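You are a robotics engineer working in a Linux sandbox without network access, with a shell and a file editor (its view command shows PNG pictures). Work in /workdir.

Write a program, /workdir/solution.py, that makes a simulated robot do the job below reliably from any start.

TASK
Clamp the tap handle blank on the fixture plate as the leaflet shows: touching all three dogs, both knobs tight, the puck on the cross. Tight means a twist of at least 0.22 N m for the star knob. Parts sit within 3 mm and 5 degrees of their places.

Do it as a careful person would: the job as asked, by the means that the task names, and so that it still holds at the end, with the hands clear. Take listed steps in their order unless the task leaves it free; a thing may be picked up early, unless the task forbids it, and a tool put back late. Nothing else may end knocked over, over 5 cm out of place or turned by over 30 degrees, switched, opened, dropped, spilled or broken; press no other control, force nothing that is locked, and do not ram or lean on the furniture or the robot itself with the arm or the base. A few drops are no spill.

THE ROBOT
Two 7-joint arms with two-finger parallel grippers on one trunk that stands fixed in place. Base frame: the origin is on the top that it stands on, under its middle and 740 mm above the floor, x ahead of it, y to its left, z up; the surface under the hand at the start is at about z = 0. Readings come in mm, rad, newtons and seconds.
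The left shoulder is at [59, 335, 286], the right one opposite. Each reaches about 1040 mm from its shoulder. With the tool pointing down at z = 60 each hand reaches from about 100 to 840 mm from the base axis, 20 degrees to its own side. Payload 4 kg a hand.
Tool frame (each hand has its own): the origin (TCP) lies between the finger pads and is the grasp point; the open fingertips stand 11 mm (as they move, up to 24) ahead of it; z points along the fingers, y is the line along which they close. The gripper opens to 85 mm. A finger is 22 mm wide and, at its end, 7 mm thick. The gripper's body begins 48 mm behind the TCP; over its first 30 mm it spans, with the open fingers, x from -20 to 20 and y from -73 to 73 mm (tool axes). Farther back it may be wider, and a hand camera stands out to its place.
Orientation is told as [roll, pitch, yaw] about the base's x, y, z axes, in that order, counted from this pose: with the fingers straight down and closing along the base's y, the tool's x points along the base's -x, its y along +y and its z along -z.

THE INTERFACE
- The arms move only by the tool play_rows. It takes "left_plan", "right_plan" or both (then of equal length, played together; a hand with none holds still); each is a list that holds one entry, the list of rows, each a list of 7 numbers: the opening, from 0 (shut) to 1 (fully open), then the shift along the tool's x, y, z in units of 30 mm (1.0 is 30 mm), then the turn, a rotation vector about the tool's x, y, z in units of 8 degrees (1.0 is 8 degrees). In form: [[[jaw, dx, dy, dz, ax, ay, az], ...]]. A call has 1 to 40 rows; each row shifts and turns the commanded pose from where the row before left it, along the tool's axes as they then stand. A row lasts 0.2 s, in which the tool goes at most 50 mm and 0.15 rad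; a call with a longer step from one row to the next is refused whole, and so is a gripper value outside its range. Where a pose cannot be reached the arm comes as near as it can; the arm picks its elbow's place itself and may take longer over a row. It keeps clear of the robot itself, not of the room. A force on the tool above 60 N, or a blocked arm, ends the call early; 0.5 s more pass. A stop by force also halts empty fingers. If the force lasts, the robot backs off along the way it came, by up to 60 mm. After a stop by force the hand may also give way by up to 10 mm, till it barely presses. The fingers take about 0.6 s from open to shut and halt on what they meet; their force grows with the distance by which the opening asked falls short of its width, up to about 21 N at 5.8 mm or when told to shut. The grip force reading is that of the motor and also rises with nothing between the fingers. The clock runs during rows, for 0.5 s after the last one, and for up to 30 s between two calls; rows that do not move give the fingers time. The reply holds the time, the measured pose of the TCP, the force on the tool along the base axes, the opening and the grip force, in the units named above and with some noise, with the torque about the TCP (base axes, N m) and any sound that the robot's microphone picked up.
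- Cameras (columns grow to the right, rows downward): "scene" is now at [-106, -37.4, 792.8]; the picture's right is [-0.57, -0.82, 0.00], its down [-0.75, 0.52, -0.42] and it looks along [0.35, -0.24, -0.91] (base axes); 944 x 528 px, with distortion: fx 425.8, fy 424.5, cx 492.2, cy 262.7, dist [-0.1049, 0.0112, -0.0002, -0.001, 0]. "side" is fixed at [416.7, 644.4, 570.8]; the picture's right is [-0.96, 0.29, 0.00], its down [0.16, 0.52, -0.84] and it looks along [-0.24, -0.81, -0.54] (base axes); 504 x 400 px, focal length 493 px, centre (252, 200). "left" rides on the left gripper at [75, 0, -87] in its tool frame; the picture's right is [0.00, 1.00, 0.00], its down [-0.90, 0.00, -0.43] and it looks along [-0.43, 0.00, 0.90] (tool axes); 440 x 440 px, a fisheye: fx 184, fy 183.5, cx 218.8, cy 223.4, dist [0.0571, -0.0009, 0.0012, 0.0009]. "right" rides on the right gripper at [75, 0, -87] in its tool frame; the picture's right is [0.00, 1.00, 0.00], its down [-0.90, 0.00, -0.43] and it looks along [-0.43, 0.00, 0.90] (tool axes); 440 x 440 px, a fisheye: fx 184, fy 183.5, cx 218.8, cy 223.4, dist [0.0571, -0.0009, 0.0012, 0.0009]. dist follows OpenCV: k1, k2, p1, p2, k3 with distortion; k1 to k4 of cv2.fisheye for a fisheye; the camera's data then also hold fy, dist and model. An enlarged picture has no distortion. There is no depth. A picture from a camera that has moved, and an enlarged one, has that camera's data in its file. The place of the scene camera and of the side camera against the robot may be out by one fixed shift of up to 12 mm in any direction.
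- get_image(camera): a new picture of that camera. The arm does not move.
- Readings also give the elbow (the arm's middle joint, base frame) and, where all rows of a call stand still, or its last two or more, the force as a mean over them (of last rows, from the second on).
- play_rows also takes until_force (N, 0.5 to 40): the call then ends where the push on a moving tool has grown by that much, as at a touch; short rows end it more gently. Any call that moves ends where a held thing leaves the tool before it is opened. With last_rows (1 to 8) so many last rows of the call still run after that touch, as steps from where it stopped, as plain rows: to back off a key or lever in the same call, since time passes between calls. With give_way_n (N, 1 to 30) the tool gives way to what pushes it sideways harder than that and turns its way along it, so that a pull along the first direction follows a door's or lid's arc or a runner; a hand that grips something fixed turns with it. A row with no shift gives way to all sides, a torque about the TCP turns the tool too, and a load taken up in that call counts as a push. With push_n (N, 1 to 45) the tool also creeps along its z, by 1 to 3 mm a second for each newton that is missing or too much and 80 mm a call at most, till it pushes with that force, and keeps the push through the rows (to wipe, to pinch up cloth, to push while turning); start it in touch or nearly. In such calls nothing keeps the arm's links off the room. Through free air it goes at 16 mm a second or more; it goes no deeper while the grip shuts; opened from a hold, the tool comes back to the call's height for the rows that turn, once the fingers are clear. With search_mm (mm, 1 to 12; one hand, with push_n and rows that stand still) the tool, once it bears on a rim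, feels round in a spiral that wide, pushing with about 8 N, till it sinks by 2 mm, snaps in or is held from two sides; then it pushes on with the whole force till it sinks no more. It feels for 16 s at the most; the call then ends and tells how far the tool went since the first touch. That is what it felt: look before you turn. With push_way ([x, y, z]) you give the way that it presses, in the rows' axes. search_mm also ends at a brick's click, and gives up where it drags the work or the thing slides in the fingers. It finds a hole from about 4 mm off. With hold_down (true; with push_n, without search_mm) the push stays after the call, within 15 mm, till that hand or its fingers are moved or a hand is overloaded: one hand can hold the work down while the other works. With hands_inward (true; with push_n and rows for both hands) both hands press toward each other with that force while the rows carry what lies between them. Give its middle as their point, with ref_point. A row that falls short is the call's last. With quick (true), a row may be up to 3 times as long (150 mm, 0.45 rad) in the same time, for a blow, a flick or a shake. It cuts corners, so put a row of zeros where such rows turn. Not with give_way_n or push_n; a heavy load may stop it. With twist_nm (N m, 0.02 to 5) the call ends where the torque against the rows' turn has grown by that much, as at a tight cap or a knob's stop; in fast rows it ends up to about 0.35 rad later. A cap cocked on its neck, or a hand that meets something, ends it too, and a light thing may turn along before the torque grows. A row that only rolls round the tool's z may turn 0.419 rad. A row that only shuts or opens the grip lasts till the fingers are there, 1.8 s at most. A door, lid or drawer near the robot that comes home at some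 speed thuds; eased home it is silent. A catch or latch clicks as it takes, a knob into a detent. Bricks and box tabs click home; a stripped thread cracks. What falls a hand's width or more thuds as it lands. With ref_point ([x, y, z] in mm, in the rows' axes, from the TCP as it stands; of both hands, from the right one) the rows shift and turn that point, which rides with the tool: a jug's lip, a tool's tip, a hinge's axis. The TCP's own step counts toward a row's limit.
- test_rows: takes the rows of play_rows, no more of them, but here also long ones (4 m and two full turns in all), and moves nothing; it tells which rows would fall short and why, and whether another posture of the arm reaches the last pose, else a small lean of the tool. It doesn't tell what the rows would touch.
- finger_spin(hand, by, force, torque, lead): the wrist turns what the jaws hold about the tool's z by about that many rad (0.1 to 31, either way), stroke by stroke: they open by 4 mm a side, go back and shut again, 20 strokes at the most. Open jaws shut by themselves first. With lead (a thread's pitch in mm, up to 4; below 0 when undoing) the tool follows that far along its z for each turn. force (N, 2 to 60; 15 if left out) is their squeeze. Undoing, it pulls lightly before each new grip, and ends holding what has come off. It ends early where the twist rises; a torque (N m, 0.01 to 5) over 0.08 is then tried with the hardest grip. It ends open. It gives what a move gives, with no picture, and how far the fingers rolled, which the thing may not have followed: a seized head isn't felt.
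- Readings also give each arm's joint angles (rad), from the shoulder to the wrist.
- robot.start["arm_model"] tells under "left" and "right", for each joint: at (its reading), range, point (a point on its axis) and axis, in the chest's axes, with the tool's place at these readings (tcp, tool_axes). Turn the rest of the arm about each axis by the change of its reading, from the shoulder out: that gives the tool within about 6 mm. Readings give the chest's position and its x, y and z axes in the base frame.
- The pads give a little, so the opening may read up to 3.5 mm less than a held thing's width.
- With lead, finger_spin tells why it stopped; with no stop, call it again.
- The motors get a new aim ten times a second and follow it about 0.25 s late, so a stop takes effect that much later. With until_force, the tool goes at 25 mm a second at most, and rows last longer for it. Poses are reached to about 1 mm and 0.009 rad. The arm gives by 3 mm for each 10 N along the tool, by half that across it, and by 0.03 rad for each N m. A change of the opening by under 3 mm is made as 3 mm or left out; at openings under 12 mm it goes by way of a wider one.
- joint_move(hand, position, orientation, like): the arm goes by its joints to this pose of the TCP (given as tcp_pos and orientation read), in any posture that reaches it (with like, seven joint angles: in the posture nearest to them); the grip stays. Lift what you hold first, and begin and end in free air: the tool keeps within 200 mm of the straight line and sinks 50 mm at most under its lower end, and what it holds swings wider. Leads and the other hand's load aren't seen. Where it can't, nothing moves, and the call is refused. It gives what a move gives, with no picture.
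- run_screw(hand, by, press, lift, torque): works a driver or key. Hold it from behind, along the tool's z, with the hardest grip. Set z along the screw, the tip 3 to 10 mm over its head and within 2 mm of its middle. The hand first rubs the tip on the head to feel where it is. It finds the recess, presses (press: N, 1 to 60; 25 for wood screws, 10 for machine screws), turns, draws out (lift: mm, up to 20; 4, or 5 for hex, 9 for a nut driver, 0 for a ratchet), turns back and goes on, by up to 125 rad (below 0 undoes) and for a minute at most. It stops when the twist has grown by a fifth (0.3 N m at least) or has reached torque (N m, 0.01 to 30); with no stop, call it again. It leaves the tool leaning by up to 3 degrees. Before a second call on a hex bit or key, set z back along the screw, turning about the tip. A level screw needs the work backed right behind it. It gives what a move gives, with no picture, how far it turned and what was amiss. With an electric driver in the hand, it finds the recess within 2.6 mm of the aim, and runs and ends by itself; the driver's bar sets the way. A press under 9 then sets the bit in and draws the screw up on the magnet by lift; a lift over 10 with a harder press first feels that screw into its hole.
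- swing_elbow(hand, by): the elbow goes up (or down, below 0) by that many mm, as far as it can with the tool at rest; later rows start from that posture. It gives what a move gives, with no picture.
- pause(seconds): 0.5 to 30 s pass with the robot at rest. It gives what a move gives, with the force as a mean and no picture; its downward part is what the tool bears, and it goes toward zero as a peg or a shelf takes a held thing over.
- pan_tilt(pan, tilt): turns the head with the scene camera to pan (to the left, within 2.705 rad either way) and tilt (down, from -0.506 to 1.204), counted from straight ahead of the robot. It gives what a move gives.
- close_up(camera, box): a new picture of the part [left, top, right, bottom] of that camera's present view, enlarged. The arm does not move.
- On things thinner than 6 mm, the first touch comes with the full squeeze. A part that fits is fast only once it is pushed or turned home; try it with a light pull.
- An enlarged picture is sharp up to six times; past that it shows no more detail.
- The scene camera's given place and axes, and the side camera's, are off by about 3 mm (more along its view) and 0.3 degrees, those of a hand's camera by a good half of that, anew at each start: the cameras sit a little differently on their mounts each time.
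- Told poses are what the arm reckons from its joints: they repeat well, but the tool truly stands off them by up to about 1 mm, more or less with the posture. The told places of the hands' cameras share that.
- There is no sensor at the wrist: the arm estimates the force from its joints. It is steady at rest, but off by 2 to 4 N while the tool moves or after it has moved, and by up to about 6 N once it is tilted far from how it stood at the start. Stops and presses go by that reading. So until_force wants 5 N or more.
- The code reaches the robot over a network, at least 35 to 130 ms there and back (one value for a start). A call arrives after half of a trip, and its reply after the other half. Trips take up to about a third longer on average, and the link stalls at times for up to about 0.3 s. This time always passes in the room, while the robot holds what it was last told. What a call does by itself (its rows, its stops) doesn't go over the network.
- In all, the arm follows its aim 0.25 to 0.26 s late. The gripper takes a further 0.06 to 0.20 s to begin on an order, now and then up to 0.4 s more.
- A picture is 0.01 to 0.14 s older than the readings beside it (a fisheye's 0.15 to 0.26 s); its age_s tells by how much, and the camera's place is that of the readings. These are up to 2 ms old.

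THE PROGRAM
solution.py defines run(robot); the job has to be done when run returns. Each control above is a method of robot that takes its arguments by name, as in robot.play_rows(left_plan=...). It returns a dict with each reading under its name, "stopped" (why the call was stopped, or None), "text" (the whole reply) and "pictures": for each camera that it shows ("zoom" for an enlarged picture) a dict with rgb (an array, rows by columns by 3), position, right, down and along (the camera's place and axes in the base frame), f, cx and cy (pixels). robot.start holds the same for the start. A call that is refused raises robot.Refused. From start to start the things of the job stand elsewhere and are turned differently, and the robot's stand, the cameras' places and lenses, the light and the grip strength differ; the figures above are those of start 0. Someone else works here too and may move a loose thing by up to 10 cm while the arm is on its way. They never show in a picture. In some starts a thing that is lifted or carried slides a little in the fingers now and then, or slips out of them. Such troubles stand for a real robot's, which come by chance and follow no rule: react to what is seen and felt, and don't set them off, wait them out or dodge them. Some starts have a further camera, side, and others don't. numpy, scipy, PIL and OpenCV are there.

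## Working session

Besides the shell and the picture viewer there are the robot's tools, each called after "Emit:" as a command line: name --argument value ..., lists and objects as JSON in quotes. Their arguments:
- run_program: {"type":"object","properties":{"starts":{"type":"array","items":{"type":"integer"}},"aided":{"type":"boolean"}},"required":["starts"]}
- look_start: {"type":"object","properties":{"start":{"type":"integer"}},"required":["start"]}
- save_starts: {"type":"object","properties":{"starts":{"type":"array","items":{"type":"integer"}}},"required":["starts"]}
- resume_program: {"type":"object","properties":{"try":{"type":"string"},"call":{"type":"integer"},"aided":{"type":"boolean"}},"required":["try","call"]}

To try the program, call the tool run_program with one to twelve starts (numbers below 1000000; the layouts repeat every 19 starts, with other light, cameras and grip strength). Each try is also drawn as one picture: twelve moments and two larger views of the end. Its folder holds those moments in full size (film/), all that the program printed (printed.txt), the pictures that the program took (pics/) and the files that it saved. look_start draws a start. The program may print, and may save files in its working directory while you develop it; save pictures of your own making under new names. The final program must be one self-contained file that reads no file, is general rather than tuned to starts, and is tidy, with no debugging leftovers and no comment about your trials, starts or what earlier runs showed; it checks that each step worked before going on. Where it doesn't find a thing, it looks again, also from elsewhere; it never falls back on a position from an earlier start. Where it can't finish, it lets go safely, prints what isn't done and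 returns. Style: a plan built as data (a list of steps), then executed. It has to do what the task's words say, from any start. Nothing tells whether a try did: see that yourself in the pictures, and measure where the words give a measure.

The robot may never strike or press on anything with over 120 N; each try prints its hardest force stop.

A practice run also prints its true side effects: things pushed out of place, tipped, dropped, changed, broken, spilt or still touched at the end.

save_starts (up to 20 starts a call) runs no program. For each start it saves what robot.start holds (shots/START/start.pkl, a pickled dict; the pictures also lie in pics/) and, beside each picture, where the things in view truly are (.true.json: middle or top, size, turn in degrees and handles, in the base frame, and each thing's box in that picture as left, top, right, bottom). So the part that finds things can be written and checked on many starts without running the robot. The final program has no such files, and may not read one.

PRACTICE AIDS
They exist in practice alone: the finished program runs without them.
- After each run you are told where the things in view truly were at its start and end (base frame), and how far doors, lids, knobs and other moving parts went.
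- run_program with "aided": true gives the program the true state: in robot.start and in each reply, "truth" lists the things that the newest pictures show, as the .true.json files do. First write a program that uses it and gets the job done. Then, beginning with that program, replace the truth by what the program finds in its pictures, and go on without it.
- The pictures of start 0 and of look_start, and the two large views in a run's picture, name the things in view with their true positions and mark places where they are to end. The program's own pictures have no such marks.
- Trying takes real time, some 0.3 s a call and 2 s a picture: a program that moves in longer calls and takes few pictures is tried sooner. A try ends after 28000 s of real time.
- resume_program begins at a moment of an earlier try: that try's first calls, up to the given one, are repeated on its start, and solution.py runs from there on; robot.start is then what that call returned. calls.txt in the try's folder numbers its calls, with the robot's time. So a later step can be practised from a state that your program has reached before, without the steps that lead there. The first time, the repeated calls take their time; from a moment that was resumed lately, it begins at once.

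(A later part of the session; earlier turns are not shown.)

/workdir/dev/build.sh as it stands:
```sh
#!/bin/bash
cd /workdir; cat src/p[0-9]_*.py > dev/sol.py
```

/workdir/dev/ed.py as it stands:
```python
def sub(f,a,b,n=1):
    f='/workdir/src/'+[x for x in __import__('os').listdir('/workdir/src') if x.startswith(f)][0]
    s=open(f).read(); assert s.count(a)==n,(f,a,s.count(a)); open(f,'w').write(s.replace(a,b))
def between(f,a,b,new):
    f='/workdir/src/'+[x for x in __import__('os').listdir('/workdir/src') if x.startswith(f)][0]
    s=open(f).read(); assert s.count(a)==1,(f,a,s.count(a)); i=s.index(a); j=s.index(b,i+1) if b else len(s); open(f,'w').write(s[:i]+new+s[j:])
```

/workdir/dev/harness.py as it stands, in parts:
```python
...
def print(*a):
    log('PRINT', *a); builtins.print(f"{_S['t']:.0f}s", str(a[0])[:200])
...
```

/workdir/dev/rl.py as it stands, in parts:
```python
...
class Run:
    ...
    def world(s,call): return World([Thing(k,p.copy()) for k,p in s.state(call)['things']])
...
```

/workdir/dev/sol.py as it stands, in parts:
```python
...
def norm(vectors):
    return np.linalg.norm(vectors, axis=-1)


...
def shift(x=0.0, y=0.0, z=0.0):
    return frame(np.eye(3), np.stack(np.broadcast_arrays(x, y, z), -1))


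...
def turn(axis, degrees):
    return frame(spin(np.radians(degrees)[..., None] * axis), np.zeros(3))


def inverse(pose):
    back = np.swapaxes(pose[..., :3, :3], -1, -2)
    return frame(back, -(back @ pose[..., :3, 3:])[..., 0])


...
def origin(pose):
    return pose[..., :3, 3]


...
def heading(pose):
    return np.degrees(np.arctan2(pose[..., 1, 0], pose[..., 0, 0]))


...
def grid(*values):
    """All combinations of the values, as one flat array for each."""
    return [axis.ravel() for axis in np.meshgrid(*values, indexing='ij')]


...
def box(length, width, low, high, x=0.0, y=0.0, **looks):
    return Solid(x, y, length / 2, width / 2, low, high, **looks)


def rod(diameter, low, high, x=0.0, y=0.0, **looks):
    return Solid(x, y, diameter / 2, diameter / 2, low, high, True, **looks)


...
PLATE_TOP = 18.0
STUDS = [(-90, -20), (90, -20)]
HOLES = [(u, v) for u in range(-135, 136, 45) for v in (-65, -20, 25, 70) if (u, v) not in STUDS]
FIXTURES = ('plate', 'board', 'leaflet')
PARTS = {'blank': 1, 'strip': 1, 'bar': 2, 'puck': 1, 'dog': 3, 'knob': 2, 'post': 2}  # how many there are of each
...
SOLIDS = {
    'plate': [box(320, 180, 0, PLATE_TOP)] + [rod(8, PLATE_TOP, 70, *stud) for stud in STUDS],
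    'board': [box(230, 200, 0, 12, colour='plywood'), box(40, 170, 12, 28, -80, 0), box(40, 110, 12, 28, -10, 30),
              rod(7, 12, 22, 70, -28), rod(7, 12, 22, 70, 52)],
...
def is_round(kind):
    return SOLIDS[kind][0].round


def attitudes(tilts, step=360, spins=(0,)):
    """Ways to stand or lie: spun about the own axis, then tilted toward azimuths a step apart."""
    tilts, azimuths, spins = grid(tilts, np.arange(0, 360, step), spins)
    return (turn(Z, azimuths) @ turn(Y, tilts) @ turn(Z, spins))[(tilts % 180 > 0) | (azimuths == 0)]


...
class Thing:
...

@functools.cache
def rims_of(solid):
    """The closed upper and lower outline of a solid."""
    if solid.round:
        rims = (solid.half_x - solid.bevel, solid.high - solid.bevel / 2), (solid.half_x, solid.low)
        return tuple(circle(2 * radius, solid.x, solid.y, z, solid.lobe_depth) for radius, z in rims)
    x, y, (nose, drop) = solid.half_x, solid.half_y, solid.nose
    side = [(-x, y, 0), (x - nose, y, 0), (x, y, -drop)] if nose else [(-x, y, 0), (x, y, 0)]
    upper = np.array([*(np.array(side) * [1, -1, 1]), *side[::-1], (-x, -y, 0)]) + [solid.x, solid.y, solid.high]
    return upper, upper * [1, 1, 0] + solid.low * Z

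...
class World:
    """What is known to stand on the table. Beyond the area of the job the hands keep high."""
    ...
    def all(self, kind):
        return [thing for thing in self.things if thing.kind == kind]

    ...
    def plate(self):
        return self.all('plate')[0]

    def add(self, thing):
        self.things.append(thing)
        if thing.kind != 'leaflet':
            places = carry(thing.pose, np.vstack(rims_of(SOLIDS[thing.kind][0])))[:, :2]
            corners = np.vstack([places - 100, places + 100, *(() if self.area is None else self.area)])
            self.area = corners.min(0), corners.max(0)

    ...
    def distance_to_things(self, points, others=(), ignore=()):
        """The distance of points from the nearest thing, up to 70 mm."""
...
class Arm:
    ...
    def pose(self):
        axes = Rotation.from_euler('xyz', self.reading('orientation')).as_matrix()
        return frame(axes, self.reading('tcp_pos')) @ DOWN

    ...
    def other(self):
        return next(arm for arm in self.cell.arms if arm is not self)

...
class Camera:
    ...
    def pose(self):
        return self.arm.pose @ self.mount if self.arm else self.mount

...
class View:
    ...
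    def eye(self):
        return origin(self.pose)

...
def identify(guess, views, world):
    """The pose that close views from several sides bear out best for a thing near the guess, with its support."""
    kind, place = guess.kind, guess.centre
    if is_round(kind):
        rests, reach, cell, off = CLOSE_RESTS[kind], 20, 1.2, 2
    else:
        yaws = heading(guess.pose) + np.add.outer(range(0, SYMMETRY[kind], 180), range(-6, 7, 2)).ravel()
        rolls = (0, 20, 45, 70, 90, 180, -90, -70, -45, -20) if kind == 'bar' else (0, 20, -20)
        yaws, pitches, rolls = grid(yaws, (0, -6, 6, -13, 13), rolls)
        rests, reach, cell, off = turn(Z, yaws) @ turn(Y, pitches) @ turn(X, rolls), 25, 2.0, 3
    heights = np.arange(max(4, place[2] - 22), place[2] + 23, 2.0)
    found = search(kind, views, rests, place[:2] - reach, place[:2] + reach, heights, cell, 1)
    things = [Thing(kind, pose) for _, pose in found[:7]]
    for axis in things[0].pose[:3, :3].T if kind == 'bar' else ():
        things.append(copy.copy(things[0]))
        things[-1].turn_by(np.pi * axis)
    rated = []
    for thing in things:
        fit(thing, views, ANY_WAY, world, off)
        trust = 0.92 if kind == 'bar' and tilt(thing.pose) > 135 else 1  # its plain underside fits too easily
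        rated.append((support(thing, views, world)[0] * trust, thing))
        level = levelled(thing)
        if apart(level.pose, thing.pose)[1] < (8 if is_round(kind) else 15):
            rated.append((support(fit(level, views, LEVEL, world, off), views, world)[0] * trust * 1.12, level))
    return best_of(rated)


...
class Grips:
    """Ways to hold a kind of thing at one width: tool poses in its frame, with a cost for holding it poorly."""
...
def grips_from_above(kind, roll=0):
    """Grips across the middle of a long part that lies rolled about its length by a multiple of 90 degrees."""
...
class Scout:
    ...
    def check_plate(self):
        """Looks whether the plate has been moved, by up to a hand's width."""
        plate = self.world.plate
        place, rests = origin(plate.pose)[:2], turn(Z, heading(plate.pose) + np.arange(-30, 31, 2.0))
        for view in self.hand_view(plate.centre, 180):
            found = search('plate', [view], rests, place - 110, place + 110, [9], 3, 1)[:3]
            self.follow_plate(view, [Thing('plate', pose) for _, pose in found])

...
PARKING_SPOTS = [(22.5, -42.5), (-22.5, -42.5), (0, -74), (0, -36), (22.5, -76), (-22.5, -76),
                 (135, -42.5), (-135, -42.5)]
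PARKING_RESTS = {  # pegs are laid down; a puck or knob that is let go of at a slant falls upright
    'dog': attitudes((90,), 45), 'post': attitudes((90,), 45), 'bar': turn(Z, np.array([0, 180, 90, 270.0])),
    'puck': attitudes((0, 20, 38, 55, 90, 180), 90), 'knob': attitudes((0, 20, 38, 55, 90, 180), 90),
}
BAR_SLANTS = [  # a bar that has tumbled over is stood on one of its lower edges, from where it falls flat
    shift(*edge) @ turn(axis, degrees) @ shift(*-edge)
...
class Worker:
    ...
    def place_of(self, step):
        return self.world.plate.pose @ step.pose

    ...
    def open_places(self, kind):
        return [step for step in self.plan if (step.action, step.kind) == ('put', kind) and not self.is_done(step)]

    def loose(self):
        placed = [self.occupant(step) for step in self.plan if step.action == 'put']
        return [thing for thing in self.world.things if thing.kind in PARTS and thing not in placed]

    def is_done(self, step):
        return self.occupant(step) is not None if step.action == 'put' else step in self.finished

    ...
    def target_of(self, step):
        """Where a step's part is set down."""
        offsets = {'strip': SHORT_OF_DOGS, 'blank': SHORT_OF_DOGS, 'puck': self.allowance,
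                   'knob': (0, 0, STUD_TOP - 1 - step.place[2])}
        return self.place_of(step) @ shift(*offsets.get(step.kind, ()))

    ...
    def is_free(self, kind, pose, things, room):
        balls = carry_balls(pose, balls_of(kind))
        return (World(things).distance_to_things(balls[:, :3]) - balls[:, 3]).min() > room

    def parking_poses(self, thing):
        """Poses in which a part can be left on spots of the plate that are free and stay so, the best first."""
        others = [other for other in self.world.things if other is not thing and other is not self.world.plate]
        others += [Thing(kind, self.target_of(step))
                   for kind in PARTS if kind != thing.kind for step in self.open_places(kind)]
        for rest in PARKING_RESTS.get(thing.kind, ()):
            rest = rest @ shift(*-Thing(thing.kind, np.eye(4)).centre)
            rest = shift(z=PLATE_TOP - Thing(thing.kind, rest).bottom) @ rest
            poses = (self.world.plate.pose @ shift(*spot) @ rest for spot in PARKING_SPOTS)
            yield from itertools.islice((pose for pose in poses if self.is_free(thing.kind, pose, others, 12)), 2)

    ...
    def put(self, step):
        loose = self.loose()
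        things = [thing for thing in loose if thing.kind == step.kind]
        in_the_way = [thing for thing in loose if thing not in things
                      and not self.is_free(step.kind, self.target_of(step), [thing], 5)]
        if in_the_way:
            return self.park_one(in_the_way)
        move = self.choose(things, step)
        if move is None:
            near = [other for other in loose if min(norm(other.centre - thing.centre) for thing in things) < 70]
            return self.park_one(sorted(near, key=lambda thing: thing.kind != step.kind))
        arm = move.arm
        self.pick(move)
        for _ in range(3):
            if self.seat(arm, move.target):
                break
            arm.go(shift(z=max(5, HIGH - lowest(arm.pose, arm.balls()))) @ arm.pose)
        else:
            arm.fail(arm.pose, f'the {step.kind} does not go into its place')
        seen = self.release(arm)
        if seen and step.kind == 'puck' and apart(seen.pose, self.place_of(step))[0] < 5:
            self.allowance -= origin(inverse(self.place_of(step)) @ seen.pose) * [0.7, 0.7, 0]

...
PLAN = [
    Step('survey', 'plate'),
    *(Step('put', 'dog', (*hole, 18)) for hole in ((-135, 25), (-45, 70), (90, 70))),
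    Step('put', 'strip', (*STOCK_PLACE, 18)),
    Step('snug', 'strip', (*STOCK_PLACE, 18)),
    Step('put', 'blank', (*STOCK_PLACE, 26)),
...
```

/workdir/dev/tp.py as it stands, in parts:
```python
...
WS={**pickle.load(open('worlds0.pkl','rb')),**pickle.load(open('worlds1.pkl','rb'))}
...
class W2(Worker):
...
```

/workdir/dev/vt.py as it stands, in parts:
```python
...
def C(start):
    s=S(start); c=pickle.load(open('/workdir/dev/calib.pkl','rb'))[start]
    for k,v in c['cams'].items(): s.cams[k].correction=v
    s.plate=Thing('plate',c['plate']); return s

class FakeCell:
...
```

View /workdir/runs/069_start246/film.png

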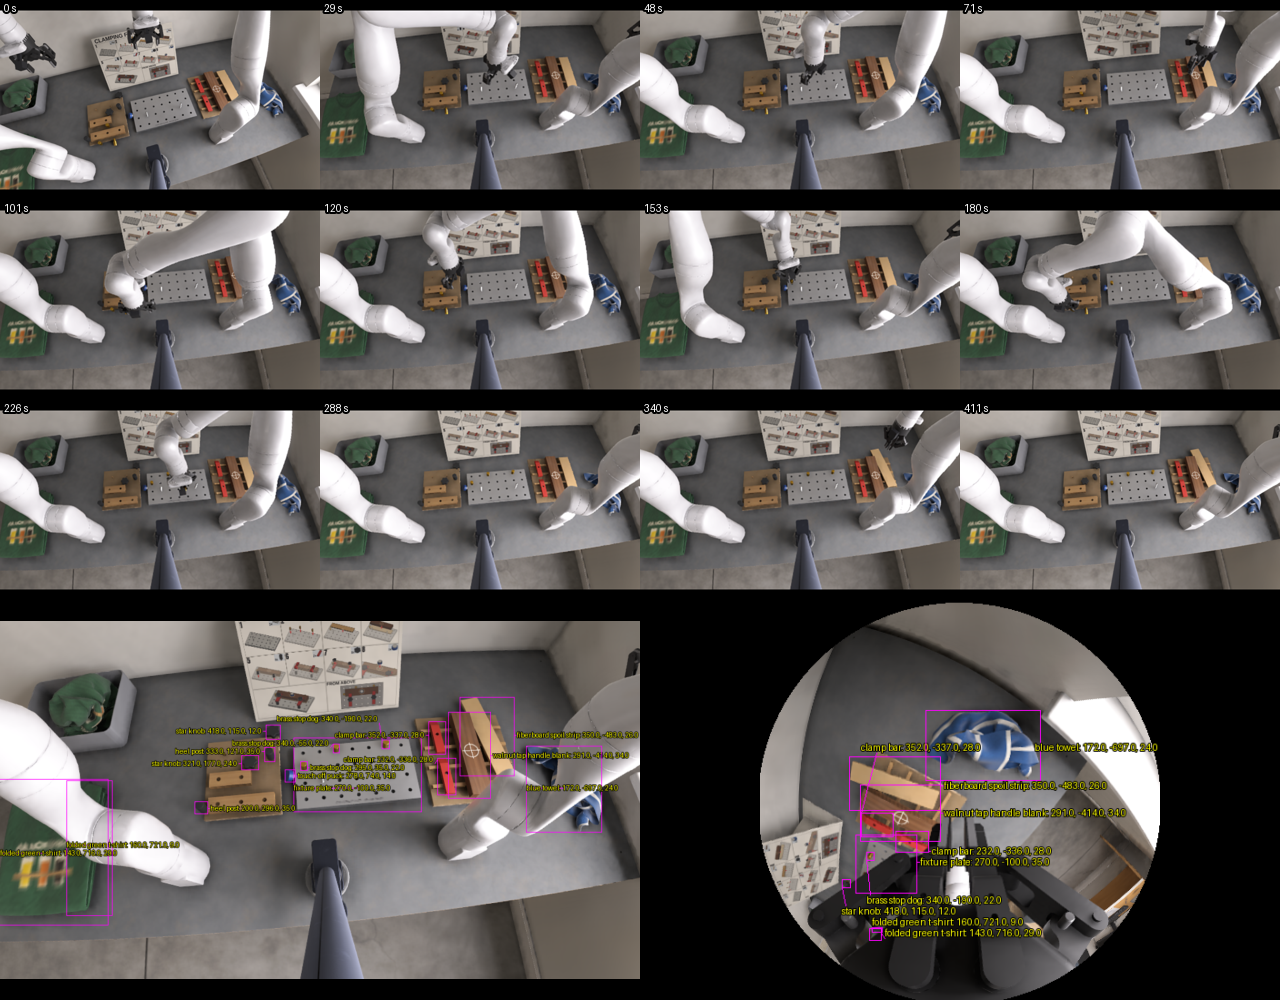

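```bash
cd /workdir; cat dev/sheet.py; ls runs/069_start246/pics | grep zoom.png | tail -45 | tr '\n' ' '; sed -n 165,248p runs/069_start246/calls.txt | cut -c1-80 | paste - - - | head -40; cat dev/tp.py | head -80
```

```text
import sys,glob,cv2,numpy as np
run,start,a,b=sys.argv[1:5]; a=int(a); b=int(b); size=int(sys.argv[5]) if len(sys.argv)>5 else 200; cols=1600//size
fs=sorted(glob.glob(f'/workdir/runs/{run}_start{start}/pics/*zoom.png'),key=lambda f:int(f.split('/')[-1].split('_')[0]))
calls=[l.split() for l in open(f'/workdir/runs/{run}_start{start}/calls.txt')]
cu=[(c[0],c[1]) for c in calls if c[-1]=='close_up']
print(len(fs),len(cu))
ims=[]
for i in range(a,min(b,len(fs))+1):
    im=cv2.resize(cv2.imread(fs[i-1]),(size,size),interpolation=cv2.INTER_AREA)
    im=np.clip(255*(im/255.)**0.75,0,255).astype(np.uint8)
    cv2.putText(im,f'{i} c{cu[i-1][0]} {float(cu[i-1][1]):.0f}s',(2,14),0,0.48,(0,255,255),1); ims.append(im)
while len(ims)%cols: ims.append(ims[0]*0)
cv2.imwrite('/tmp/a.png',np.vstack([np.hstack(ims[i:i+cols]) for i in range(0,len(ims),cols)]))
159_zoom.png 167_zoom.png 170_zoom.png 173_zoom.png 182_zoom.png 183_zoom.png 192_zoom.png 194_zoom.png 198_zoom.png 210_zoom.png 212_zoom.png 214_zoom.png 216_zoom.png 218_zoom.png 220_zoom.png 223_zoom.png 225_zoom.png 227_zoom.png 229_zoom.png 231_zoom.png 233_zoom.png 235_zoom.png 238_zoom.png 240_zoom.png 242_zoom.png 244_zoom.png 246_zoom.png 248_zoom.png 251_zoom.png 253_zoom.png 255_zoom.png 257_zoom.png 259_zoom.png 261_zoom.png 264_zoom.png 266_zoom.png 268_zoom.png 270_zoom.png 272_zoom.png 274_zoom.png 276_zoom.png 279_zoom.png 281_zoom.png 283_zoom.png 285_zoom.png 165 291.0 s play_rows	166 291.1 s close_up	167 291.2 s test_rows
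168 293.8 s play_rows	169 295.7 s play_rows	170 297.3 s play_rows
171 298.7 s play_rows	172 299.9 s play_rows	173 301.4 s play_rows
174 302.4 s play_rows	175 303.5 s play_rows	176 305.9 s play_rows
177 305.9 s close_up	178 309.0 s play_rows	179 309.1 s close_up
180 310.7 s play_rows	181 310.8 s close_up	182 312.5 s play_rows
183 312.6 s close_up	184 314.5 s play_rows	185 314.6 s close_up
186 316.5 s play_rows	187 316.6 s close_up	188 320.3 s play_rows
189 320.4 s close_up	190 323.6 s play_rows	191 323.7 s close_up
192 325.5 s play_rows	193 325.6 s close_up	194 328.6 s play_rows
195 328.7 s close_up	196 331.9 s play_rows	197 332.0 s close_up
198 333.8 s play_rows	199 333.8 s close_up	200 336.9 s play_rows
201 336.9 s close_up	202 340.2 s play_rows	203 340.3 s close_up
204 342.1 s play_rows	205 342.1 s close_up	206 345.2 s play_rows
207 345.3 s close_up	208 348.7 s play_rows	209 348.8 s close_up
210 351.2 s play_rows	211 351.3 s close_up	212 354.4 s play_rows
213 354.4 s close_up	214 358.2 s play_rows	215 358.3 s close_up
216 360.9 s play_rows	217 360.9 s close_up	218 364.2 s play_rows
219 364.3 s close_up	220 368.7 s play_rows	221 368.8 s close_up
222 370.6 s play_rows	223 370.7 s close_up	224 373.9 s play_rows
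225 374.0 s close_up	226 377.4 s play_rows	227 377.5 s close_up
228 379.9 s play_rows	229 380.0 s close_up	230 383.0 s play_rows
231 383.1 s close_up	232 387.6 s play_rows	233 387.6 s close_up
234 389.2 s play_rows	235 389.3 s close_up	236 392.6 s play_rows
237 392.6 s close_up	238 396.2 s play_rows	239 396.3 s close_up
240 398.9 s play_rows	241 398.9 s close_up	242 402.1 s play_rows
243 402.2 s close_up	244 406.7 s play_rows	245 406.7 s close_up
246 408.5 s play_rows	247 408.6 s close_up	248 411.1 s play_rows
from tq import *
import sys
WS={**pickle.load(open('worlds0.pkl','rb')),**pickle.load(open('worlds1.pkl','rb'))}
def lean(p): return angle(p[:3,2],-Z)
class W2(Worker):
    def pick(s,m):
        s.m=m
        if not m.arm.resting: pass
        for a in s.cell.arms:
            if a is not m.arm: s.cell.put(a,a.rest)
        h=backed_off(m.start@m.grip,gripper_balls(m.opening)); m.arm.opening=m.opening
        r=m.arm.route(h)
        if not r: print('R1',origin(m.arm.pose),m.arm.joints,origin(h),m.arm.posture(h)[0],why(m.arm,np.array([h]),m.arm.balls(),[]),m.arm.link_clearance(m.arm.posture(h)[0]),m.arm.link_clearance(m.arm.joints),m.arm.clearance(np.array([m.arm.pose,h]),m.arm.balls(),floor=70))
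        s.cell.put(m.arm,h)
        s.world.things.remove(m.thing); m.arm.held=m.thing; m.arm.hold=inverse(m.grip); s.cell.reply[m.arm.side+'_width']=m.grips.width
        p=m.start@m.grip; s.cell.put(m.arm,shift(z=max(30,HIGH-lowest(p,m.arm.balls())))@p)
        g=m.target@m.grip; h=shift(z=max(ENTRY.get(m.thing.kind,0)+15,HIGH-lowest(g,m.arm.balls())))@g
        r2=m.arm.route(h); s.cell.put(m.arm,h)
        s.out.append(f"{m.thing.kind}{m.arm.side[0].upper()}{m.cost:.0f}({lean(p):.0f}>{lean(g):.0f})"+("E" if m.grips.width!=WIDTHS[m.thing.kind] else "")+('' if r else '!r1')+('' if r2 else '!r2'))
    def seat(s,a,t): return True
    def lower(s,a,t,e=0): s.out[-1]='PARK:'+s.out[-1]
    def release(s,a):
        t=a.held; a.held=None; t.pose=s.m.target
        if tilt(t.pose)<60 and tilt(t.pose)>1: t.pose=shift(*t.centre[:2],18)
        s.world.add(t); a.opening=s.m.opening; s.cell.put(a,backed_off(s.m.target@s.m.grip,a.balls()))
    def tryreach(s,g):
        p=s.world.plate; m=cheapest(plan_move(arm,p,g,room=0) for arm in s.cell.arms_for(origin(p.pose@g.tools[0])))
        if not m: return 'NONE'
        for a in s.cell.arms:
            if a is not m.arm: s.cell.put(a,a.rest)
        m.arm.opening=m.opening; h=backed_off(m.start@m.grip,m.arm.balls()); r=m.arm.route(h); s.cell.put(m.arm,h)
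        return f"{m.arm.side[0]}{m.cost:.0f}/{lean(m.start@m.grip):.0f}"+('' if r else '!r')
    def snug(s,step):
        t=s.occupant(step); t.pose=s.place_of(step); o=[]
        for spot,f in SHOVES:
            o.append(s.tryreach(grips_at(np.r_[np.add(step.place[:2],spot),FLUSH]-18*turn(Z,f)[:3,0],f)))
        o.append(s.tryreach(grips_at((22,36.1,FLUSH),90,55,77)))
        s.out.append('SN['+' '.join(o)+']'); s.finished.add(step)
    def square(s,step):
        s.out.append('SQ'+s.tryreach(grips_at(origin(step.pose@shift(-44,0,2)),0,24,46))); s.finished.add(step)
    def verify(s,step): s.finished.add(step)
    def tighten(s,step):
        t=s.occupant(step)
        for stroke in (240, 180, 120, 60):
            if m := cheapest(plan_move(arm, t, grips_across(t.kind,0), room=13, roll=stroke) for arm in s.cell.arms_for(t.centre)): break
        s.out.append(f"tight{m.arm.side[0]}{stroke}" if m else 'NOTIGHT'); t.pose=s.place_of(step); s.finished.add(step)
for st in sorted(WS)[int(sys.argv[1])::2] if __name__=='__main__' else []:
    t0=time.time(); c=FakeCell(WS[st]['start'])
    for k,p in WS[st]['things']: c.world.add(Thing(k,p))
    plan=PLAN[1:-1]; w=W2(c,plan); w.out=[]
    for i in range(40):
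        u=[s for s in plan if not w.is_done(s)]
        if not u: break
        try: getattr(w,u[0].action)(u[0])
        except Trouble as e: w.out.append('TROUBLE '+str(e)); break
    print(st%19,*w.out,round(time.time()-t0,1),flush=True)
```

View /workdir/runs/069_start246/pics/285_zoom.png

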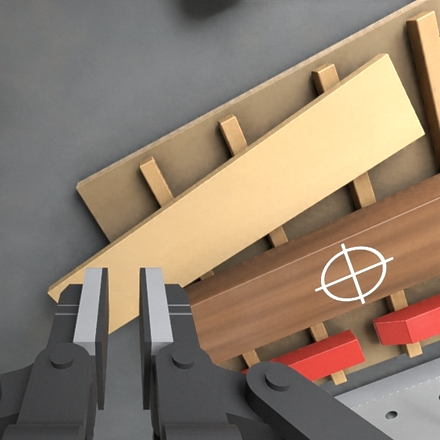

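```bash
cd /workdir; cat dev/tq.py | head -50; cat dev/t42.py | head -40; cd dev; python -c "
from tp import *
for st in sorted(WS):
    if st%19 in (246%19,249%19,223%19):
        print(st,st%19,[(k,origin(p).round(0).tolist(),round(heading(p))) for k,p in WS[st]['things'] if k in('strip','blank','bar','plate')])
"; python sheet.py 069 249 45 76
```

```text
from vt import *
WS={**pickle.load(open('worlds0.pkl','rb')),**pickle.load(open('worlds1.pkl','rb'))}
def cell(lay):
    st=[s for s in WS if s%19==lay][0]; c=FakeCell(WS[st]['start'])
    for k,p in WS[st]['things']: c.world.add(Thing(k,p))
    return c,Worker(c,PLAN[1:-1])
def why(arm,poses,balls,ignore):
    W=arm.cell.world; P=carry(poses,balls[:,:3]); out={}
    out['limits']=(W.distance_to_limits(P,0)-balls[:,3]).min()
    for t in W.things+arm.cell.trunk:
        if t in ignore: continue
        d=(World([t]).distance_to_things(P)-balls[:,3]).min(); out[t.kind]=min(out.get(t.kind,99),d)
    return {k:round(float(v),1) for k,v in out.items() if v<8}
def explain(arm,thing,pose,G,room=9,roll=0,n=6,skip=1):
    grips,costs=G.tools,G.costs
    o=Options(arm,thing,pose,G,G.width+room,roll)
    tot=o.cost+costs[:,None]; print(arm.side,thing.kind,'grips',len(grips),'finite',np.isfinite(tot).sum())
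    for k in np.argsort(tot.ravel())[:n*skip:skip]:
        g,i=np.unravel_index(k,tot.shape); T=o.tools[g,i]; h=backed_off(T,o.open)
        e=np.array([*(T@shift(z=-np.array([0,8,20,40]))),h,*(T@o.rolls)]); l=shift(z=np.array([0,12,30,60,90]))@T
        print('  ',round(tot[g,i],1),origin(T),'lean',round(angle(T[:3,2],-Z)),why(arm,e,o.open,[thing]),why(arm,l,o.shut,[thing]),arm.posture(np.array([T,h,l[-1],*(T@o.rolls)]))[1],arm.link_clearance(arm.posture(np.array([T,h,l[-1]]))[0]),T[:3,2])
from tp import *
for st in sorted(WS)[int(sys.argv[1])::4]:
  for kind,idx in(('post',-1),('dog',1)):
    t0=time.time(); c=FakeCell(WS[st]['start'])
    for k,p in WS[st]['things']: c.world.add(Thing(k,p))
    w=W2(c,PLAN[1:-1]); w.out=[]
    target=[s for s in PLAN if s.action=='put' and s.kind==kind][idx]
    for s in PLAN[1:PLAN.index(target)+1]:
        if s.action=='put':
            t=[x for x in w.loose() if x.kind==s.kind][0]; t.pose=w.place_of(s)
        else: w.finished.add(s)
    t.turn_by(np.pi*X)
    for i in range(5):
        if w.is_done(target): break
        try: w.put(target)
        except Trouble as e: w.out.append('TROUBLE '+str(e)); break
    print(st%19,kind,w.is_done(target),*w.out,round(time.time()-t0,1),flush=True)
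40 2 [('plate', [220.0, -101.0, 0.0], -90), ('blank', [316.0, -457.0, 21.0], -2), ('strip', [314.0, -543.0, 21.0], -2), ('bar', [263.0, -377.0, 22.0], -2), ('bar', [383.0, -381.0, 22.0], -1)]
52 14 [('plate', [268.0, -79.0, 0.0], 164), ('blank', [291.0, -366.0, 21.0], 8), ('strip', [304.0, -452.0, 21.0], 8), ('bar', [226.0, -296.0, 22.0], 8), ('bar', [345.0, -280.0, 22.0], 8)]
56 18 [('plate', [271.0, -100.0, 0.0], -90), ('blank', [292.0, -416.0, 22.0], -1), ('strip', [289.0, -502.0, 21.0], -1), ('bar', [237.0, -337.0, 20.0], -1), ('bar', [357.0, -339.0, 21.0], -1)]
152 152
```

View /tmp/a.png

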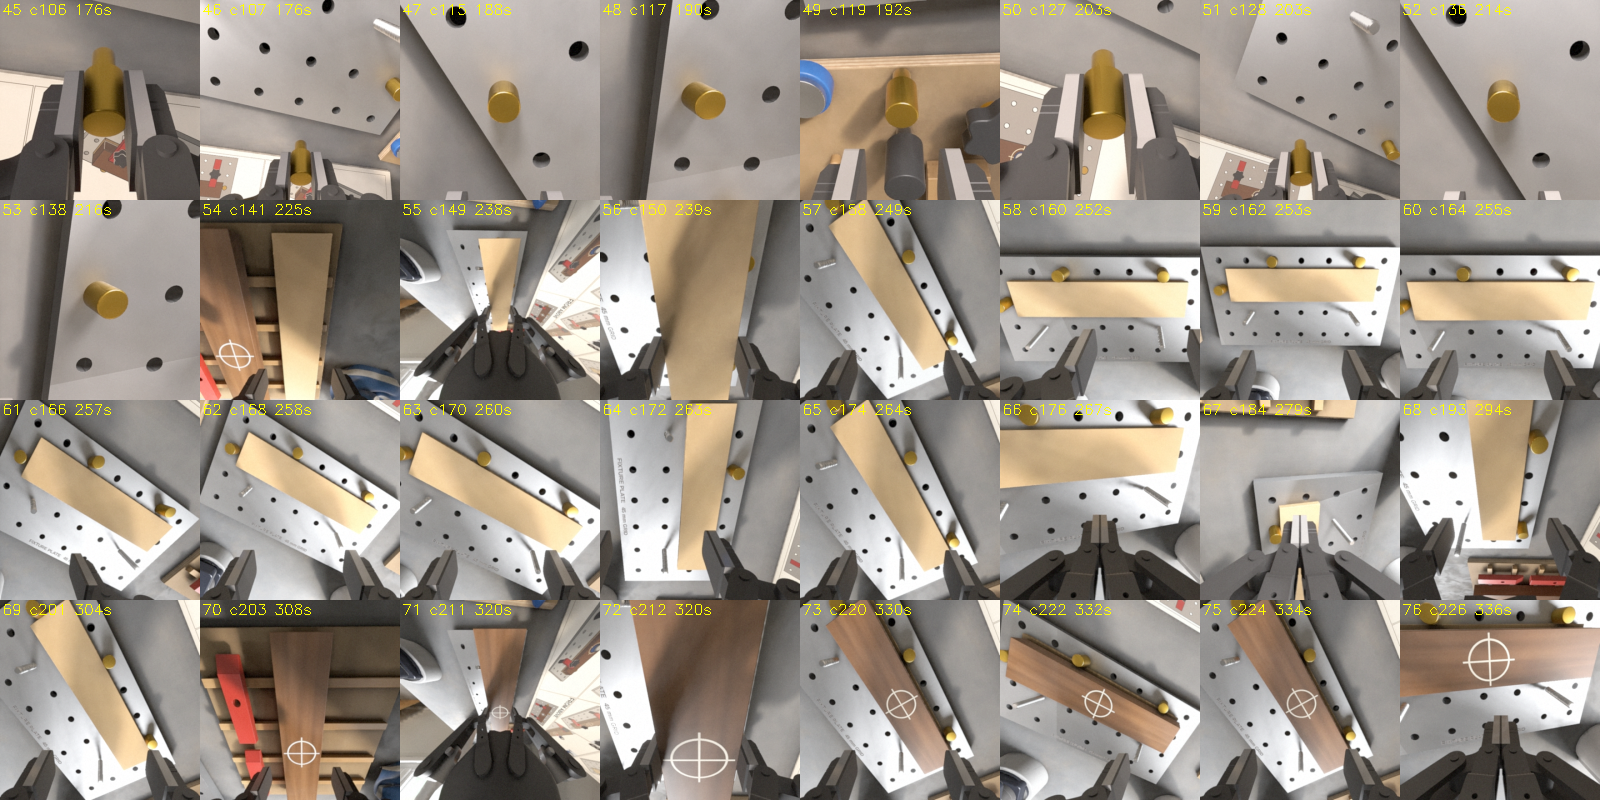

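```bash
cd /workdir; cat src/p1*.py | sed -n 1,60p; cp dev/sol.py /tmp/sol_069.py; python - <<'EOF'
import sys; sys.path.insert(0,'/workdir/dev')
from ed import *
sub('p6', '''@functools.cache
def grips_endwise(''', '''@functools.cache
def grips_off_centre(kind):
    """Grips across a long part away from its middle."""
    grips = grips_from_above(kind)
    along, index = grid((-60, -40, -20, 20, 40, 60), np.arange(len(grips.tools)))
    return Grips(grips.width, shift(x=along) @ grips.tools[index], grips.costs[index] + np.abs(along) / 10)


@functools.cache
def grips_endwise(''')
sub('p6', '''    if is_round(kind):
        sound.append(grips_endwise(kind))''', '''    if kind in ('strip', 'blank'):
        poor.append(grips_off_centre(kind))
    if is_round(kind):
        sound.append(grips_endwise(kind))''')
sub('p8', '''    'puck': attitudes((0, 20, 38, 55, 90, 180), 90), 'knob': attitudes((0, 20, 38, 55, 90, 180), 90),
''', '''    'puck': attitudes((0, 20, 38, 55, 90, 180), 90), 'knob': attitudes((0, 20, 38, 55, 90, 180), 90),
    'strip': [np.eye(4)], 'blank': [np.eye(4)],
''')
sub('p8', '''        """Poses in which a part can be left on spots of the plate that are free and stay so, the best first."""
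        others = [other for other in self.world.things if other is not thing and other is not self.world.plate]
        others += [Thing(kind, self.target_of(step))
                   for kind in PARTS if kind != thing.kind for step in self.open_places(kind)]
        for rest in PARKING_RESTS.get(thing.kind, ()):''', '''        """Poses in which a part can be left on spots of the plate that stay free till its turn, the best first."""
        others = [other for other in self.world.things if other is not thing and other is not self.world.plate]
        earlier = itertools.takewhile(lambda step: step.kind != thing.kind, self.plan)
        others += [Thing(step.kind, self.target_of(step)) for step in earlier if step in self.open_places(step.kind)]
        for rest in PARKING_RESTS[thing.kind]:''')
sub('p8', '''            near = [other for other in loose if min(norm(other.centre - thing.centre) for thing in things) < 70]
''', '''            centres = np.array([thing.centre for thing in things])
            near = [other for other in loose if World([other]).distance_to_things(centres).min() < 55]
''')
EOF
bash dev/build.sh; cat dev/vt.py | head -20
cat > dev/t50.py <<'EOF'
from tp import *
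rng=np.random.default_rng(int(sys.argv[1]))
for st in sorted(WS)[int(sys.argv[1])::2]:
  for rep in range(2):
    t0=time.time(); c=FakeCell(WS[st]['start'])
    for k,p in WS[st]['things']: c.world.add(Thing(k,p))
    w=W2(c,PLAN[1:-1]); w.out=[]
    for s in PLAN[1:4]:
        t=[x for x in w.loose() if x.kind==s.kind][0]; t.pose=w.place_of(s)
    strip,blank=c.world.all('strip')[0],c.world.all('blank')[0]
    p0=strip.pose.copy(); side=np.sign(origin(inverse(p0)@blank.pose)[1])
    while True:
        strip.pose=p0@shift(rng.uniform(-70,70),side*rng.uniform(15,31),0)@turn(Z,rng.uniform(-10,10))
        if w.is_free('strip',strip.pose,[blank],0): break
    if st%19==18 and rep==0: strip.pose=shift(350,-483,22)@turn(Z,8.)
    plan=PLAN[4:8]
    for i in range(9):
        u=[s for s in plan if not w.is_done(s)]
        if not u: break
        try: getattr(w,u[0].action)(u[0])
        except Trouble as e: w.out.append('TROUBLE '+str(e)); break
    print(st%19,not u,*w.out,round(time.time()-t0,1),flush=True)
EOF
cd dev; (timeout 200 python t50.py 0 > /tmp/o0 2>&1 & timeout 200 python t50.py 1 > /tmp/o1 2>&1; wait); cat /tmp/o0 /tmp/o1 | cut -c1-220
```

```text
"""Clamp the tap handle blank on the fixture plate, in the order that the leaflet gives.

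Poses are 4x4 matrices in the base frame. Lengths are in mm; angles are in degrees, joint angles in rad.
"""
import copy
import functools
import itertools
from collections import Counter
from dataclasses import dataclass

import cv2
import numpy as np
from scipy.spatial.transform import Rotation


class Trouble(Exception):
    """A move or a step did not turn out as meant."""


# ---------------------------------------------------------------- geometry

X, Y, Z = np.eye(3)
DOWN = np.diag([-1.0, 1.0, -1.0, 1.0])  # a tool with its fingers straight down


def norm(vectors):
    return np.linalg.norm(vectors, axis=-1)


def unit(vectors):
    return vectors / np.maximum(norm(vectors), 1e-9)[..., None]


def frame(axes, origin):
    pose = np.zeros(np.broadcast_shapes(np.shape(axes)[:-2], np.shape(origin)[:-1]) + (4, 4))
    pose[..., :3, :3], pose[..., :3, 3], pose[..., 3, 3] = axes, origin, 1
    return pose


def shift(x=0.0, y=0.0, z=0.0):
    return frame(np.eye(3), np.stack(np.broadcast_arrays(x, y, z), -1))


def spin(vectors):
    """The rotation matrices of rotation vectors (rad)."""
    vectors = np.asarray(vectors, float)
    return Rotation.from_rotvec(vectors.reshape(-1, 3)).as_matrix().reshape(vectors.shape + (3,))


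def turn(axis, degrees):
    return frame(spin(np.radians(degrees)[..., None] * axis), np.zeros(3))


def inverse(pose):
    back = np.swapaxes(pose[..., :3, :3], -1, -2)
    return frame(back, -(back @ pose[..., :3, 3:])[..., 0])


def carry(pose, points):
    """Points (n, 3), given in the frame of each pose, in the frame that the poses are given in."""
import sys,time
from sol import *
import sol
from data import *
from mont import mont
np.set_printoptions(precision=2,suppress=True,linewidth=170)
NAMES={'fixture plate':'plate','brass stop dog':'dog','fiberboard spoil strip':'strip','walnut tap handle blank':'blank','touch-off puck':'puck','heel post':'post','clamp bar':'bar','star knob':'knob','fixture leaflet':'leaflet','pin board':'board'}
ZC=dict(dog=4,post=9,knob=11.5,puck=8,strip=4,blank=12)
def thing_of(t):
    k=NAMES[t['name']]; x,y,z=t['centre']; yaw=t['yaw']
    if k=='plate': return Thing(k,shift(x,y)@turn(Z,yaw))
    if k in('board','rack'): return Thing(k,shift(x,y)@turn(Z,yaw+90))
    if k=='leaflet': return Thing(k,shift(x,y)@turn(Z,yaw+90)@shift(-92)@turn(Y,-59.))
    if k=='bar': return Thing(k,shift(x,y,z-6)@turn(Z,yaw+90)@shift(4.5))
    return Thing(k,shift(x,y,z-ZC[k])@turn(Z,yaw))
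class S:
    def __init__(s,start):
        s.d=load(start); s.cams={}; s.views=[]
        for r in s.d['log']:
            if r['tag']=='raw': continue
0 False PARK:blankR5(8>8) TROUBLE there is no way to take the strip 0.2
0 False PARK:blankR3(16>16) TROUBLE there is no way to take the strip 0.2
2 False PARK:blankR6(8>8) TROUBLE there is no way to take the strip 0.2
2 False PARK:blankR6(8>8) TROUBLE there is no way to take the strip 0.2
4 False PARK:blankR6(8>8) TROUBLE there is no way to take the strip 0.2
4 False PARK:blankR6(8>8) TROUBLE there is no way to take the strip 0.2
6 False PARK:blankR6(16>16) TROUBLE there is no way to take the strip 0.2
6 False PARK:blankR5(16>16) TROUBLE there is no way to take the strip 0.2
8 False PARK:blankR4(16>16) TROUBLE there is no way to take the strip 0.2
8 False PARK:blankR5(16>16) TROUBLE there is no way to take the strip 0.2
10 False PARK:blankR5(8>8) TROUBLE there is no way to take the strip 0.2
10 False PARK:blankR4(8>8) TROUBLE there is no way to take the strip 0.2
12 False PARK:blankR3(8>8) TROUBLE there is no way to take the strip 0.2
12 False PARK:blankR5(8>8) TROUBLE there is no way to take the strip 0.1
14 False PARK:blankR5(8>8) TROUBLE there is no way to take the strip 0.2
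14 False PARK:blankR5(8>8) TROUBLE there is no way to take the strip 0.2
16 False PARK:blankR8(16>16) TROUBLE there is no way to take the strip 0.3
16 False PARK:blankR7(16>16) TROUBLE there is no way to take the strip 0.3
18 False PARK:blankR3(16>16) TROUBLE there is no way to take the strip 0.2
18 False PARK:blankR3(16>16) TROUBLE there is no way to take the strip 0.2
1 False PARK:blankR5(16>16) TROUBLE there is no way to take the strip 0.2
1 False PARK:blankR5(16>16) TROUBLE there is no way to take the strip 0.2
3 False PARK:blankR6(8>8) TROUBLE there is no way to take the strip 0.2
3 False PARK:blankR5(16>16) TROUBLE there is no way to take the strip 0.2
5 False PARK:blankR6(16>16) TROUBLE there is no way to take the strip 0.2
5 False PARK:blankR6(16>16) TROUBLE there is no way to take the strip 0.2
7 False PARK:blankR8(24>24) TROUBLE there is no way to take the strip 0.2
7 False PARK:blankR9(24>24) TROUBLE there is no way to take the strip 0.2
9 False PARK:blankR5(16>16) TROUBLE there is no way to take the strip 0.2
9 False PARK:blankR3(16>16) TROUBLE there is no way to take the strip 0.2
11 False PARK:blankR6(8>8) TROUBLE there is no way to take the strip 0.2
11 False PARK:blankR6(8>8) TROUBLE there is no way to take the strip 0.2
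13 False PARK:blankR6(16>16) TROUBLE there is no way to take the strip 0.2
13 False PARK:blankR6(16>16) TROUBLE there is no way to take the strip 0.2
15 False PARK:blankR8(24>24) TROUBLE there is no way to take the strip 0.2
15 False PARK:blankR6(24>24) TROUBLE there is no way to take the strip 0.2
17 False PARK:blankR5(16>16) TROUBLE there is no way to take the strip 0.2
17 False PARK:blankR5(16>16) TROUBLE there is no way to take the strip 0.2
```

```bash
cd /workdir; python - <<'EOF'
import sys; sys.path.insert(0,'/workdir/dev')
from ed import *
sub('p2', '''    'board': [box(230, 200''', '''    'studs': [rod(8, PLATE_TOP, 70, *stud) for stud in STUDS],
    'board': [box(230, 200''')
sub('p2', '''    'studs': [rod(8, PLATE_TOP, 70, *stud) for stud in STUDS],
''', '''    'studs': STUD_RODS,
''')
sub('p2', '''[box(320, 180, 0, PLATE_TOP)] + [rod(8, PLATE_TOP, 70, *stud) for stud in STUDS],''', '''[box(320, 180, 0, PLATE_TOP), *STUD_RODS],''')
sub('p2', '''HOLES = [(u, v)''', '''STUD_RODS = [rod(8, PLATE_TOP, 70, *stud) for stud in STUDS]
HOLES = [(u, v)''')
sub('p8', '''        others = [other for other in self.world.things if other is not thing and other is not self.world.plate]
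        earlier''', '''        plate = self.world.plate
        others = [Thing('studs', plate.pose), *(other for other in self.world.things if other not in (thing, plate))]
        earlier''')
sub('p8', '''            poses = (self.world.plate.pose @ shift(*spot) @ rest for spot in PARKING_SPOTS)''', '''            poses = (plate.pose @ shift(*spot) @ rest for spot in PARKING_SPOTS)''')
EOF
bash dev/build.sh; cd dev; (timeout 200 python t50.py 0 > /tmp/o0 2>&1 & timeout 200 python t50.py 1 > /tmp/o1 2>&1; wait); cat /tmp/o0 /tmp/o1 | cut -c1-220
```

```text
0 True PARK:blankR5(8>8) stripR5(8>8) SN[r1/0 r3/15 r3/15 r3/15] blankR3(16>16) SN[r1/0 r3/15 r3/15 r3/15] 0.4
0 True PARK:blankR3(8>8) stripR5(8>8) SN[r1/0 r3/15 r3/15 r3/15] blankR3(16>16) SN[r1/0 r3/15 r3/15 r3/15] 0.4
2 True PARK:blankR5(8>8) stripR5(8>8) SN[r0/0 r2/15 r3/15 r2/15] blankR2(16>16) SN[r0/0 r2/15 r3/15 r2/15] 0.4
2 True PARK:blankR5(8>8) stripR4(8>8) SN[r0/0 r2/15 r3/15 r2/15] blankR2(16>16) SN[r0/0 r2/15 r3/15 r2/15] 0.4
4 True PARK:blankR6(8>8) stripR4(8>8) SN[r0/0 r2/15 r2/15 r2/15] blankR3(16>16) SN[r0/0 r2/15 r2/15 r2/15] 0.4
4 True PARK:blankR6(16>16) stripR4(8>8) SN[r0/0 r2/15 r2/15 r2/15] blankR3(16>16) SN[r0/0 r2/15 r2/15 r2/15] 0.4
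6 True PARK:blankR6(16>16) stripR4(8>8) SN[r0/0 r3/15 r2/15 r2/15] blankR3(16>16) SN[r0/0 r3/15 r2/15 r2/15] 0.5
6 True PARK:blankR5(16>16) stripR4(8>8) SN[r0/0 r3/15 r2/15 r2/15] blankR3(16>16) SN[r0/0 r3/15 r2/15 r2/15] 0.4
8 True PARK:blankR4(16>16) stripR6(16>16) SN[r1/0 r2/15 r3/15 r3/15] blankR2(16>16) SN[r1/0 r2/15 r3/15 r3/15] 0.4
8 True PARK:blankR5(8>8) stripR5(8>8) SN[r1/0 r2/15 r3/15 r3/15] blankR2(16>16) SN[r1/0 r2/15 r3/15 r3/15] 0.4
10 False TROUBLE there is no way to take the strip 0.1
10 False TROUBLE there is no way to take the strip 0.1
12 False TROUBLE there is no way to take the strip 0.1
12 False TROUBLE there is no way to take the strip 0.1
14 True PARK:blankR5(8>8) stripR5(8>8) SN[r1/0 r2/0 r2/15 r2/15] blankR2(8>8) SN[r1/0 r2/0 r2/15 r2/15] 0.4
14 True PARK:blankR5(8>8) stripR5(8>8) SN[r1/0 r2/0 r2/15 r2/15] blankR2(8>8) SN[r1/0 r2/0 r2/15 r2/15] 0.4
16 True PARK:blankR10(16>16) stripR5(8>8) SN[r1/0 r5/30 r3/15 r3/15] blankL3(0>0) SN[l0/0 l1/0 r3/15 r4/15] 0.8
16 True PARK:blankR9(24>24) stripR5(8>8) SN[r1/0 r5/30 r3/15 r3/15] blankL3(0>0) SN[l0/0 l1/0 r3/15 r4/15] 0.5
18 True PARK:blankR3(16>16) stripR3(8>8) SN[r0/0 r2/15 r2/15 r2/0] blankR2(8>8) SN[r0/0 r2/15 r2/15 r2/0] 0.4
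18 True PARK:blankR3(16>16) stripR5(8>8) SN[r0/0 r2/15 r2/15 r2/0] blankR2(8>8) SN[r0/0 r2/15 r2/15 r2/0] 0.4
1 True PARK:blankR5(16>16) stripR4(8>8) SN[r0/0 r2/15 r3/15 r2/15] blankR2(16>16) SN[r0/0 r2/15 r3/15 r2/15] 0.5
1 True PARK:blankR5(16>16) stripR4(8>8) SN[r0/0 r2/15 r3/15 r2/15] blankR2(16>16) SN[r0/0 r2/15 r3/15 r2/15] 0.4
3 True PARK:blankR6(8>8) stripR5(8>8) SN[r0/0 r2/15 r2/15 r2/15] blankR3(16>16) SN[r0/0 r2/15 r2/15 r2/15] 0.4
3 True PARK:blankR5(16>16) stripR4(8>8) SN[r0/0 r2/15 r2/15 r2/15] blankR3(16>16) SN[r0/0 r2/15 r2/15 r2/15] 0.4
5 True PARK:blankR6(16>16) stripR5(8>8) SN[r0/0 r2/15 r2/15 r2/15] blankR3(16>16) SN[r0/0 r2/15 r2/15 r2/15] 0.4
5 True PARK:blankR6(16>16) stripR4(8>8) SN[r0/0 r2/15 r2/15 r2/15] blankR3(16>16) SN[r0/0 r2/15 r2/15 r2/15] 0.4
7 True PARK:blankR8(24>24) stripR6(8>8) SN[r1/0 r4/30 r3/15 r3/15] blankL3(0>0) SN[l0/0 l1/0 r3/15 r4/15] 0.5
7 True PARK:blankR9(24>24) stripR6(8>8) SN[r1/0 r4/30 r3/15 r3/15] blankL3(0>0) SN[l0/0 l1/0 r3/15 r4/15] 0.5
9 True PARK:blankR5(8>8) stripR3(8>8) SN[r1/0 r2/15 r1/0 r1/0] blankR3(8>8) SN[r1/0 r2/15 r1/0 r1/0] 0.4
9 True PARK:blankR4(16>16) stripR3(8>8) SN[r1/0 r2/15 r1/0 r1/0] blankR3(8>8) SN[r1/0 r2/15 r1/0 r1/0] 0.4
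11 True PARK:blankR6(8>8) stripR5(8>8) SN[r0/0 r2/15 r2/15 r2/15] blankR3(16>16) SN[r0/0 r2/15 r2/15 r2/15] 0.4
11 True PARK:blankR6(8>8) stripR4(8>8) SN[r0/0 r2/15 r2/15 r2/15] blankR3(16>16) SN[r0/0 r2/15 r2/15 r2/15] 0.4
13 True PARK:blankR6(16>16) stripR5(8>8) SN[r1/0 r3/15 r2/15 r2/15] blankR4(16>16) SN[r1/0 r3/15 r2/15 r2/15] 0.5
13 True PARK:blankR6(16>16) stripR5(8>8) SN[r1/0 r3/15 r2/15 r2/15] blankR4(16>16) SN[r1/0 r3/15 r2/15 r2/15] 0.5
15 True PARK:blankR8(24>24) stripR5(8>8) SN[r1/0 r5/30 r3/15 r3/15] blankL3(0>0) SN[l0/0 l1/0 r3/15 r4/15] 0.5
15 True PARK:blankR6(24>24) stripR5(8>8) SN[r1/0 r5/30 r3/15 r3/15] blankL3(0>0) SN[l0/0 l1/0 r3/15 r4/15] 0.5
17 True PARK:blankR5(8>8) stripR5(8>8) SN[r0/0 r2/15 r3/15 r2/15] blankR3(8>8) SN[r0/0 r2/15 r3/15 r2/15] 0.4
17 True PARK:blankR5(8>8) stripR4(8>8) SN[r0/0 r2/15 r3/15 r2/15] blankR3(8>8) SN[r0/0 r2/15 r3/15 r2/15] 0.4
```

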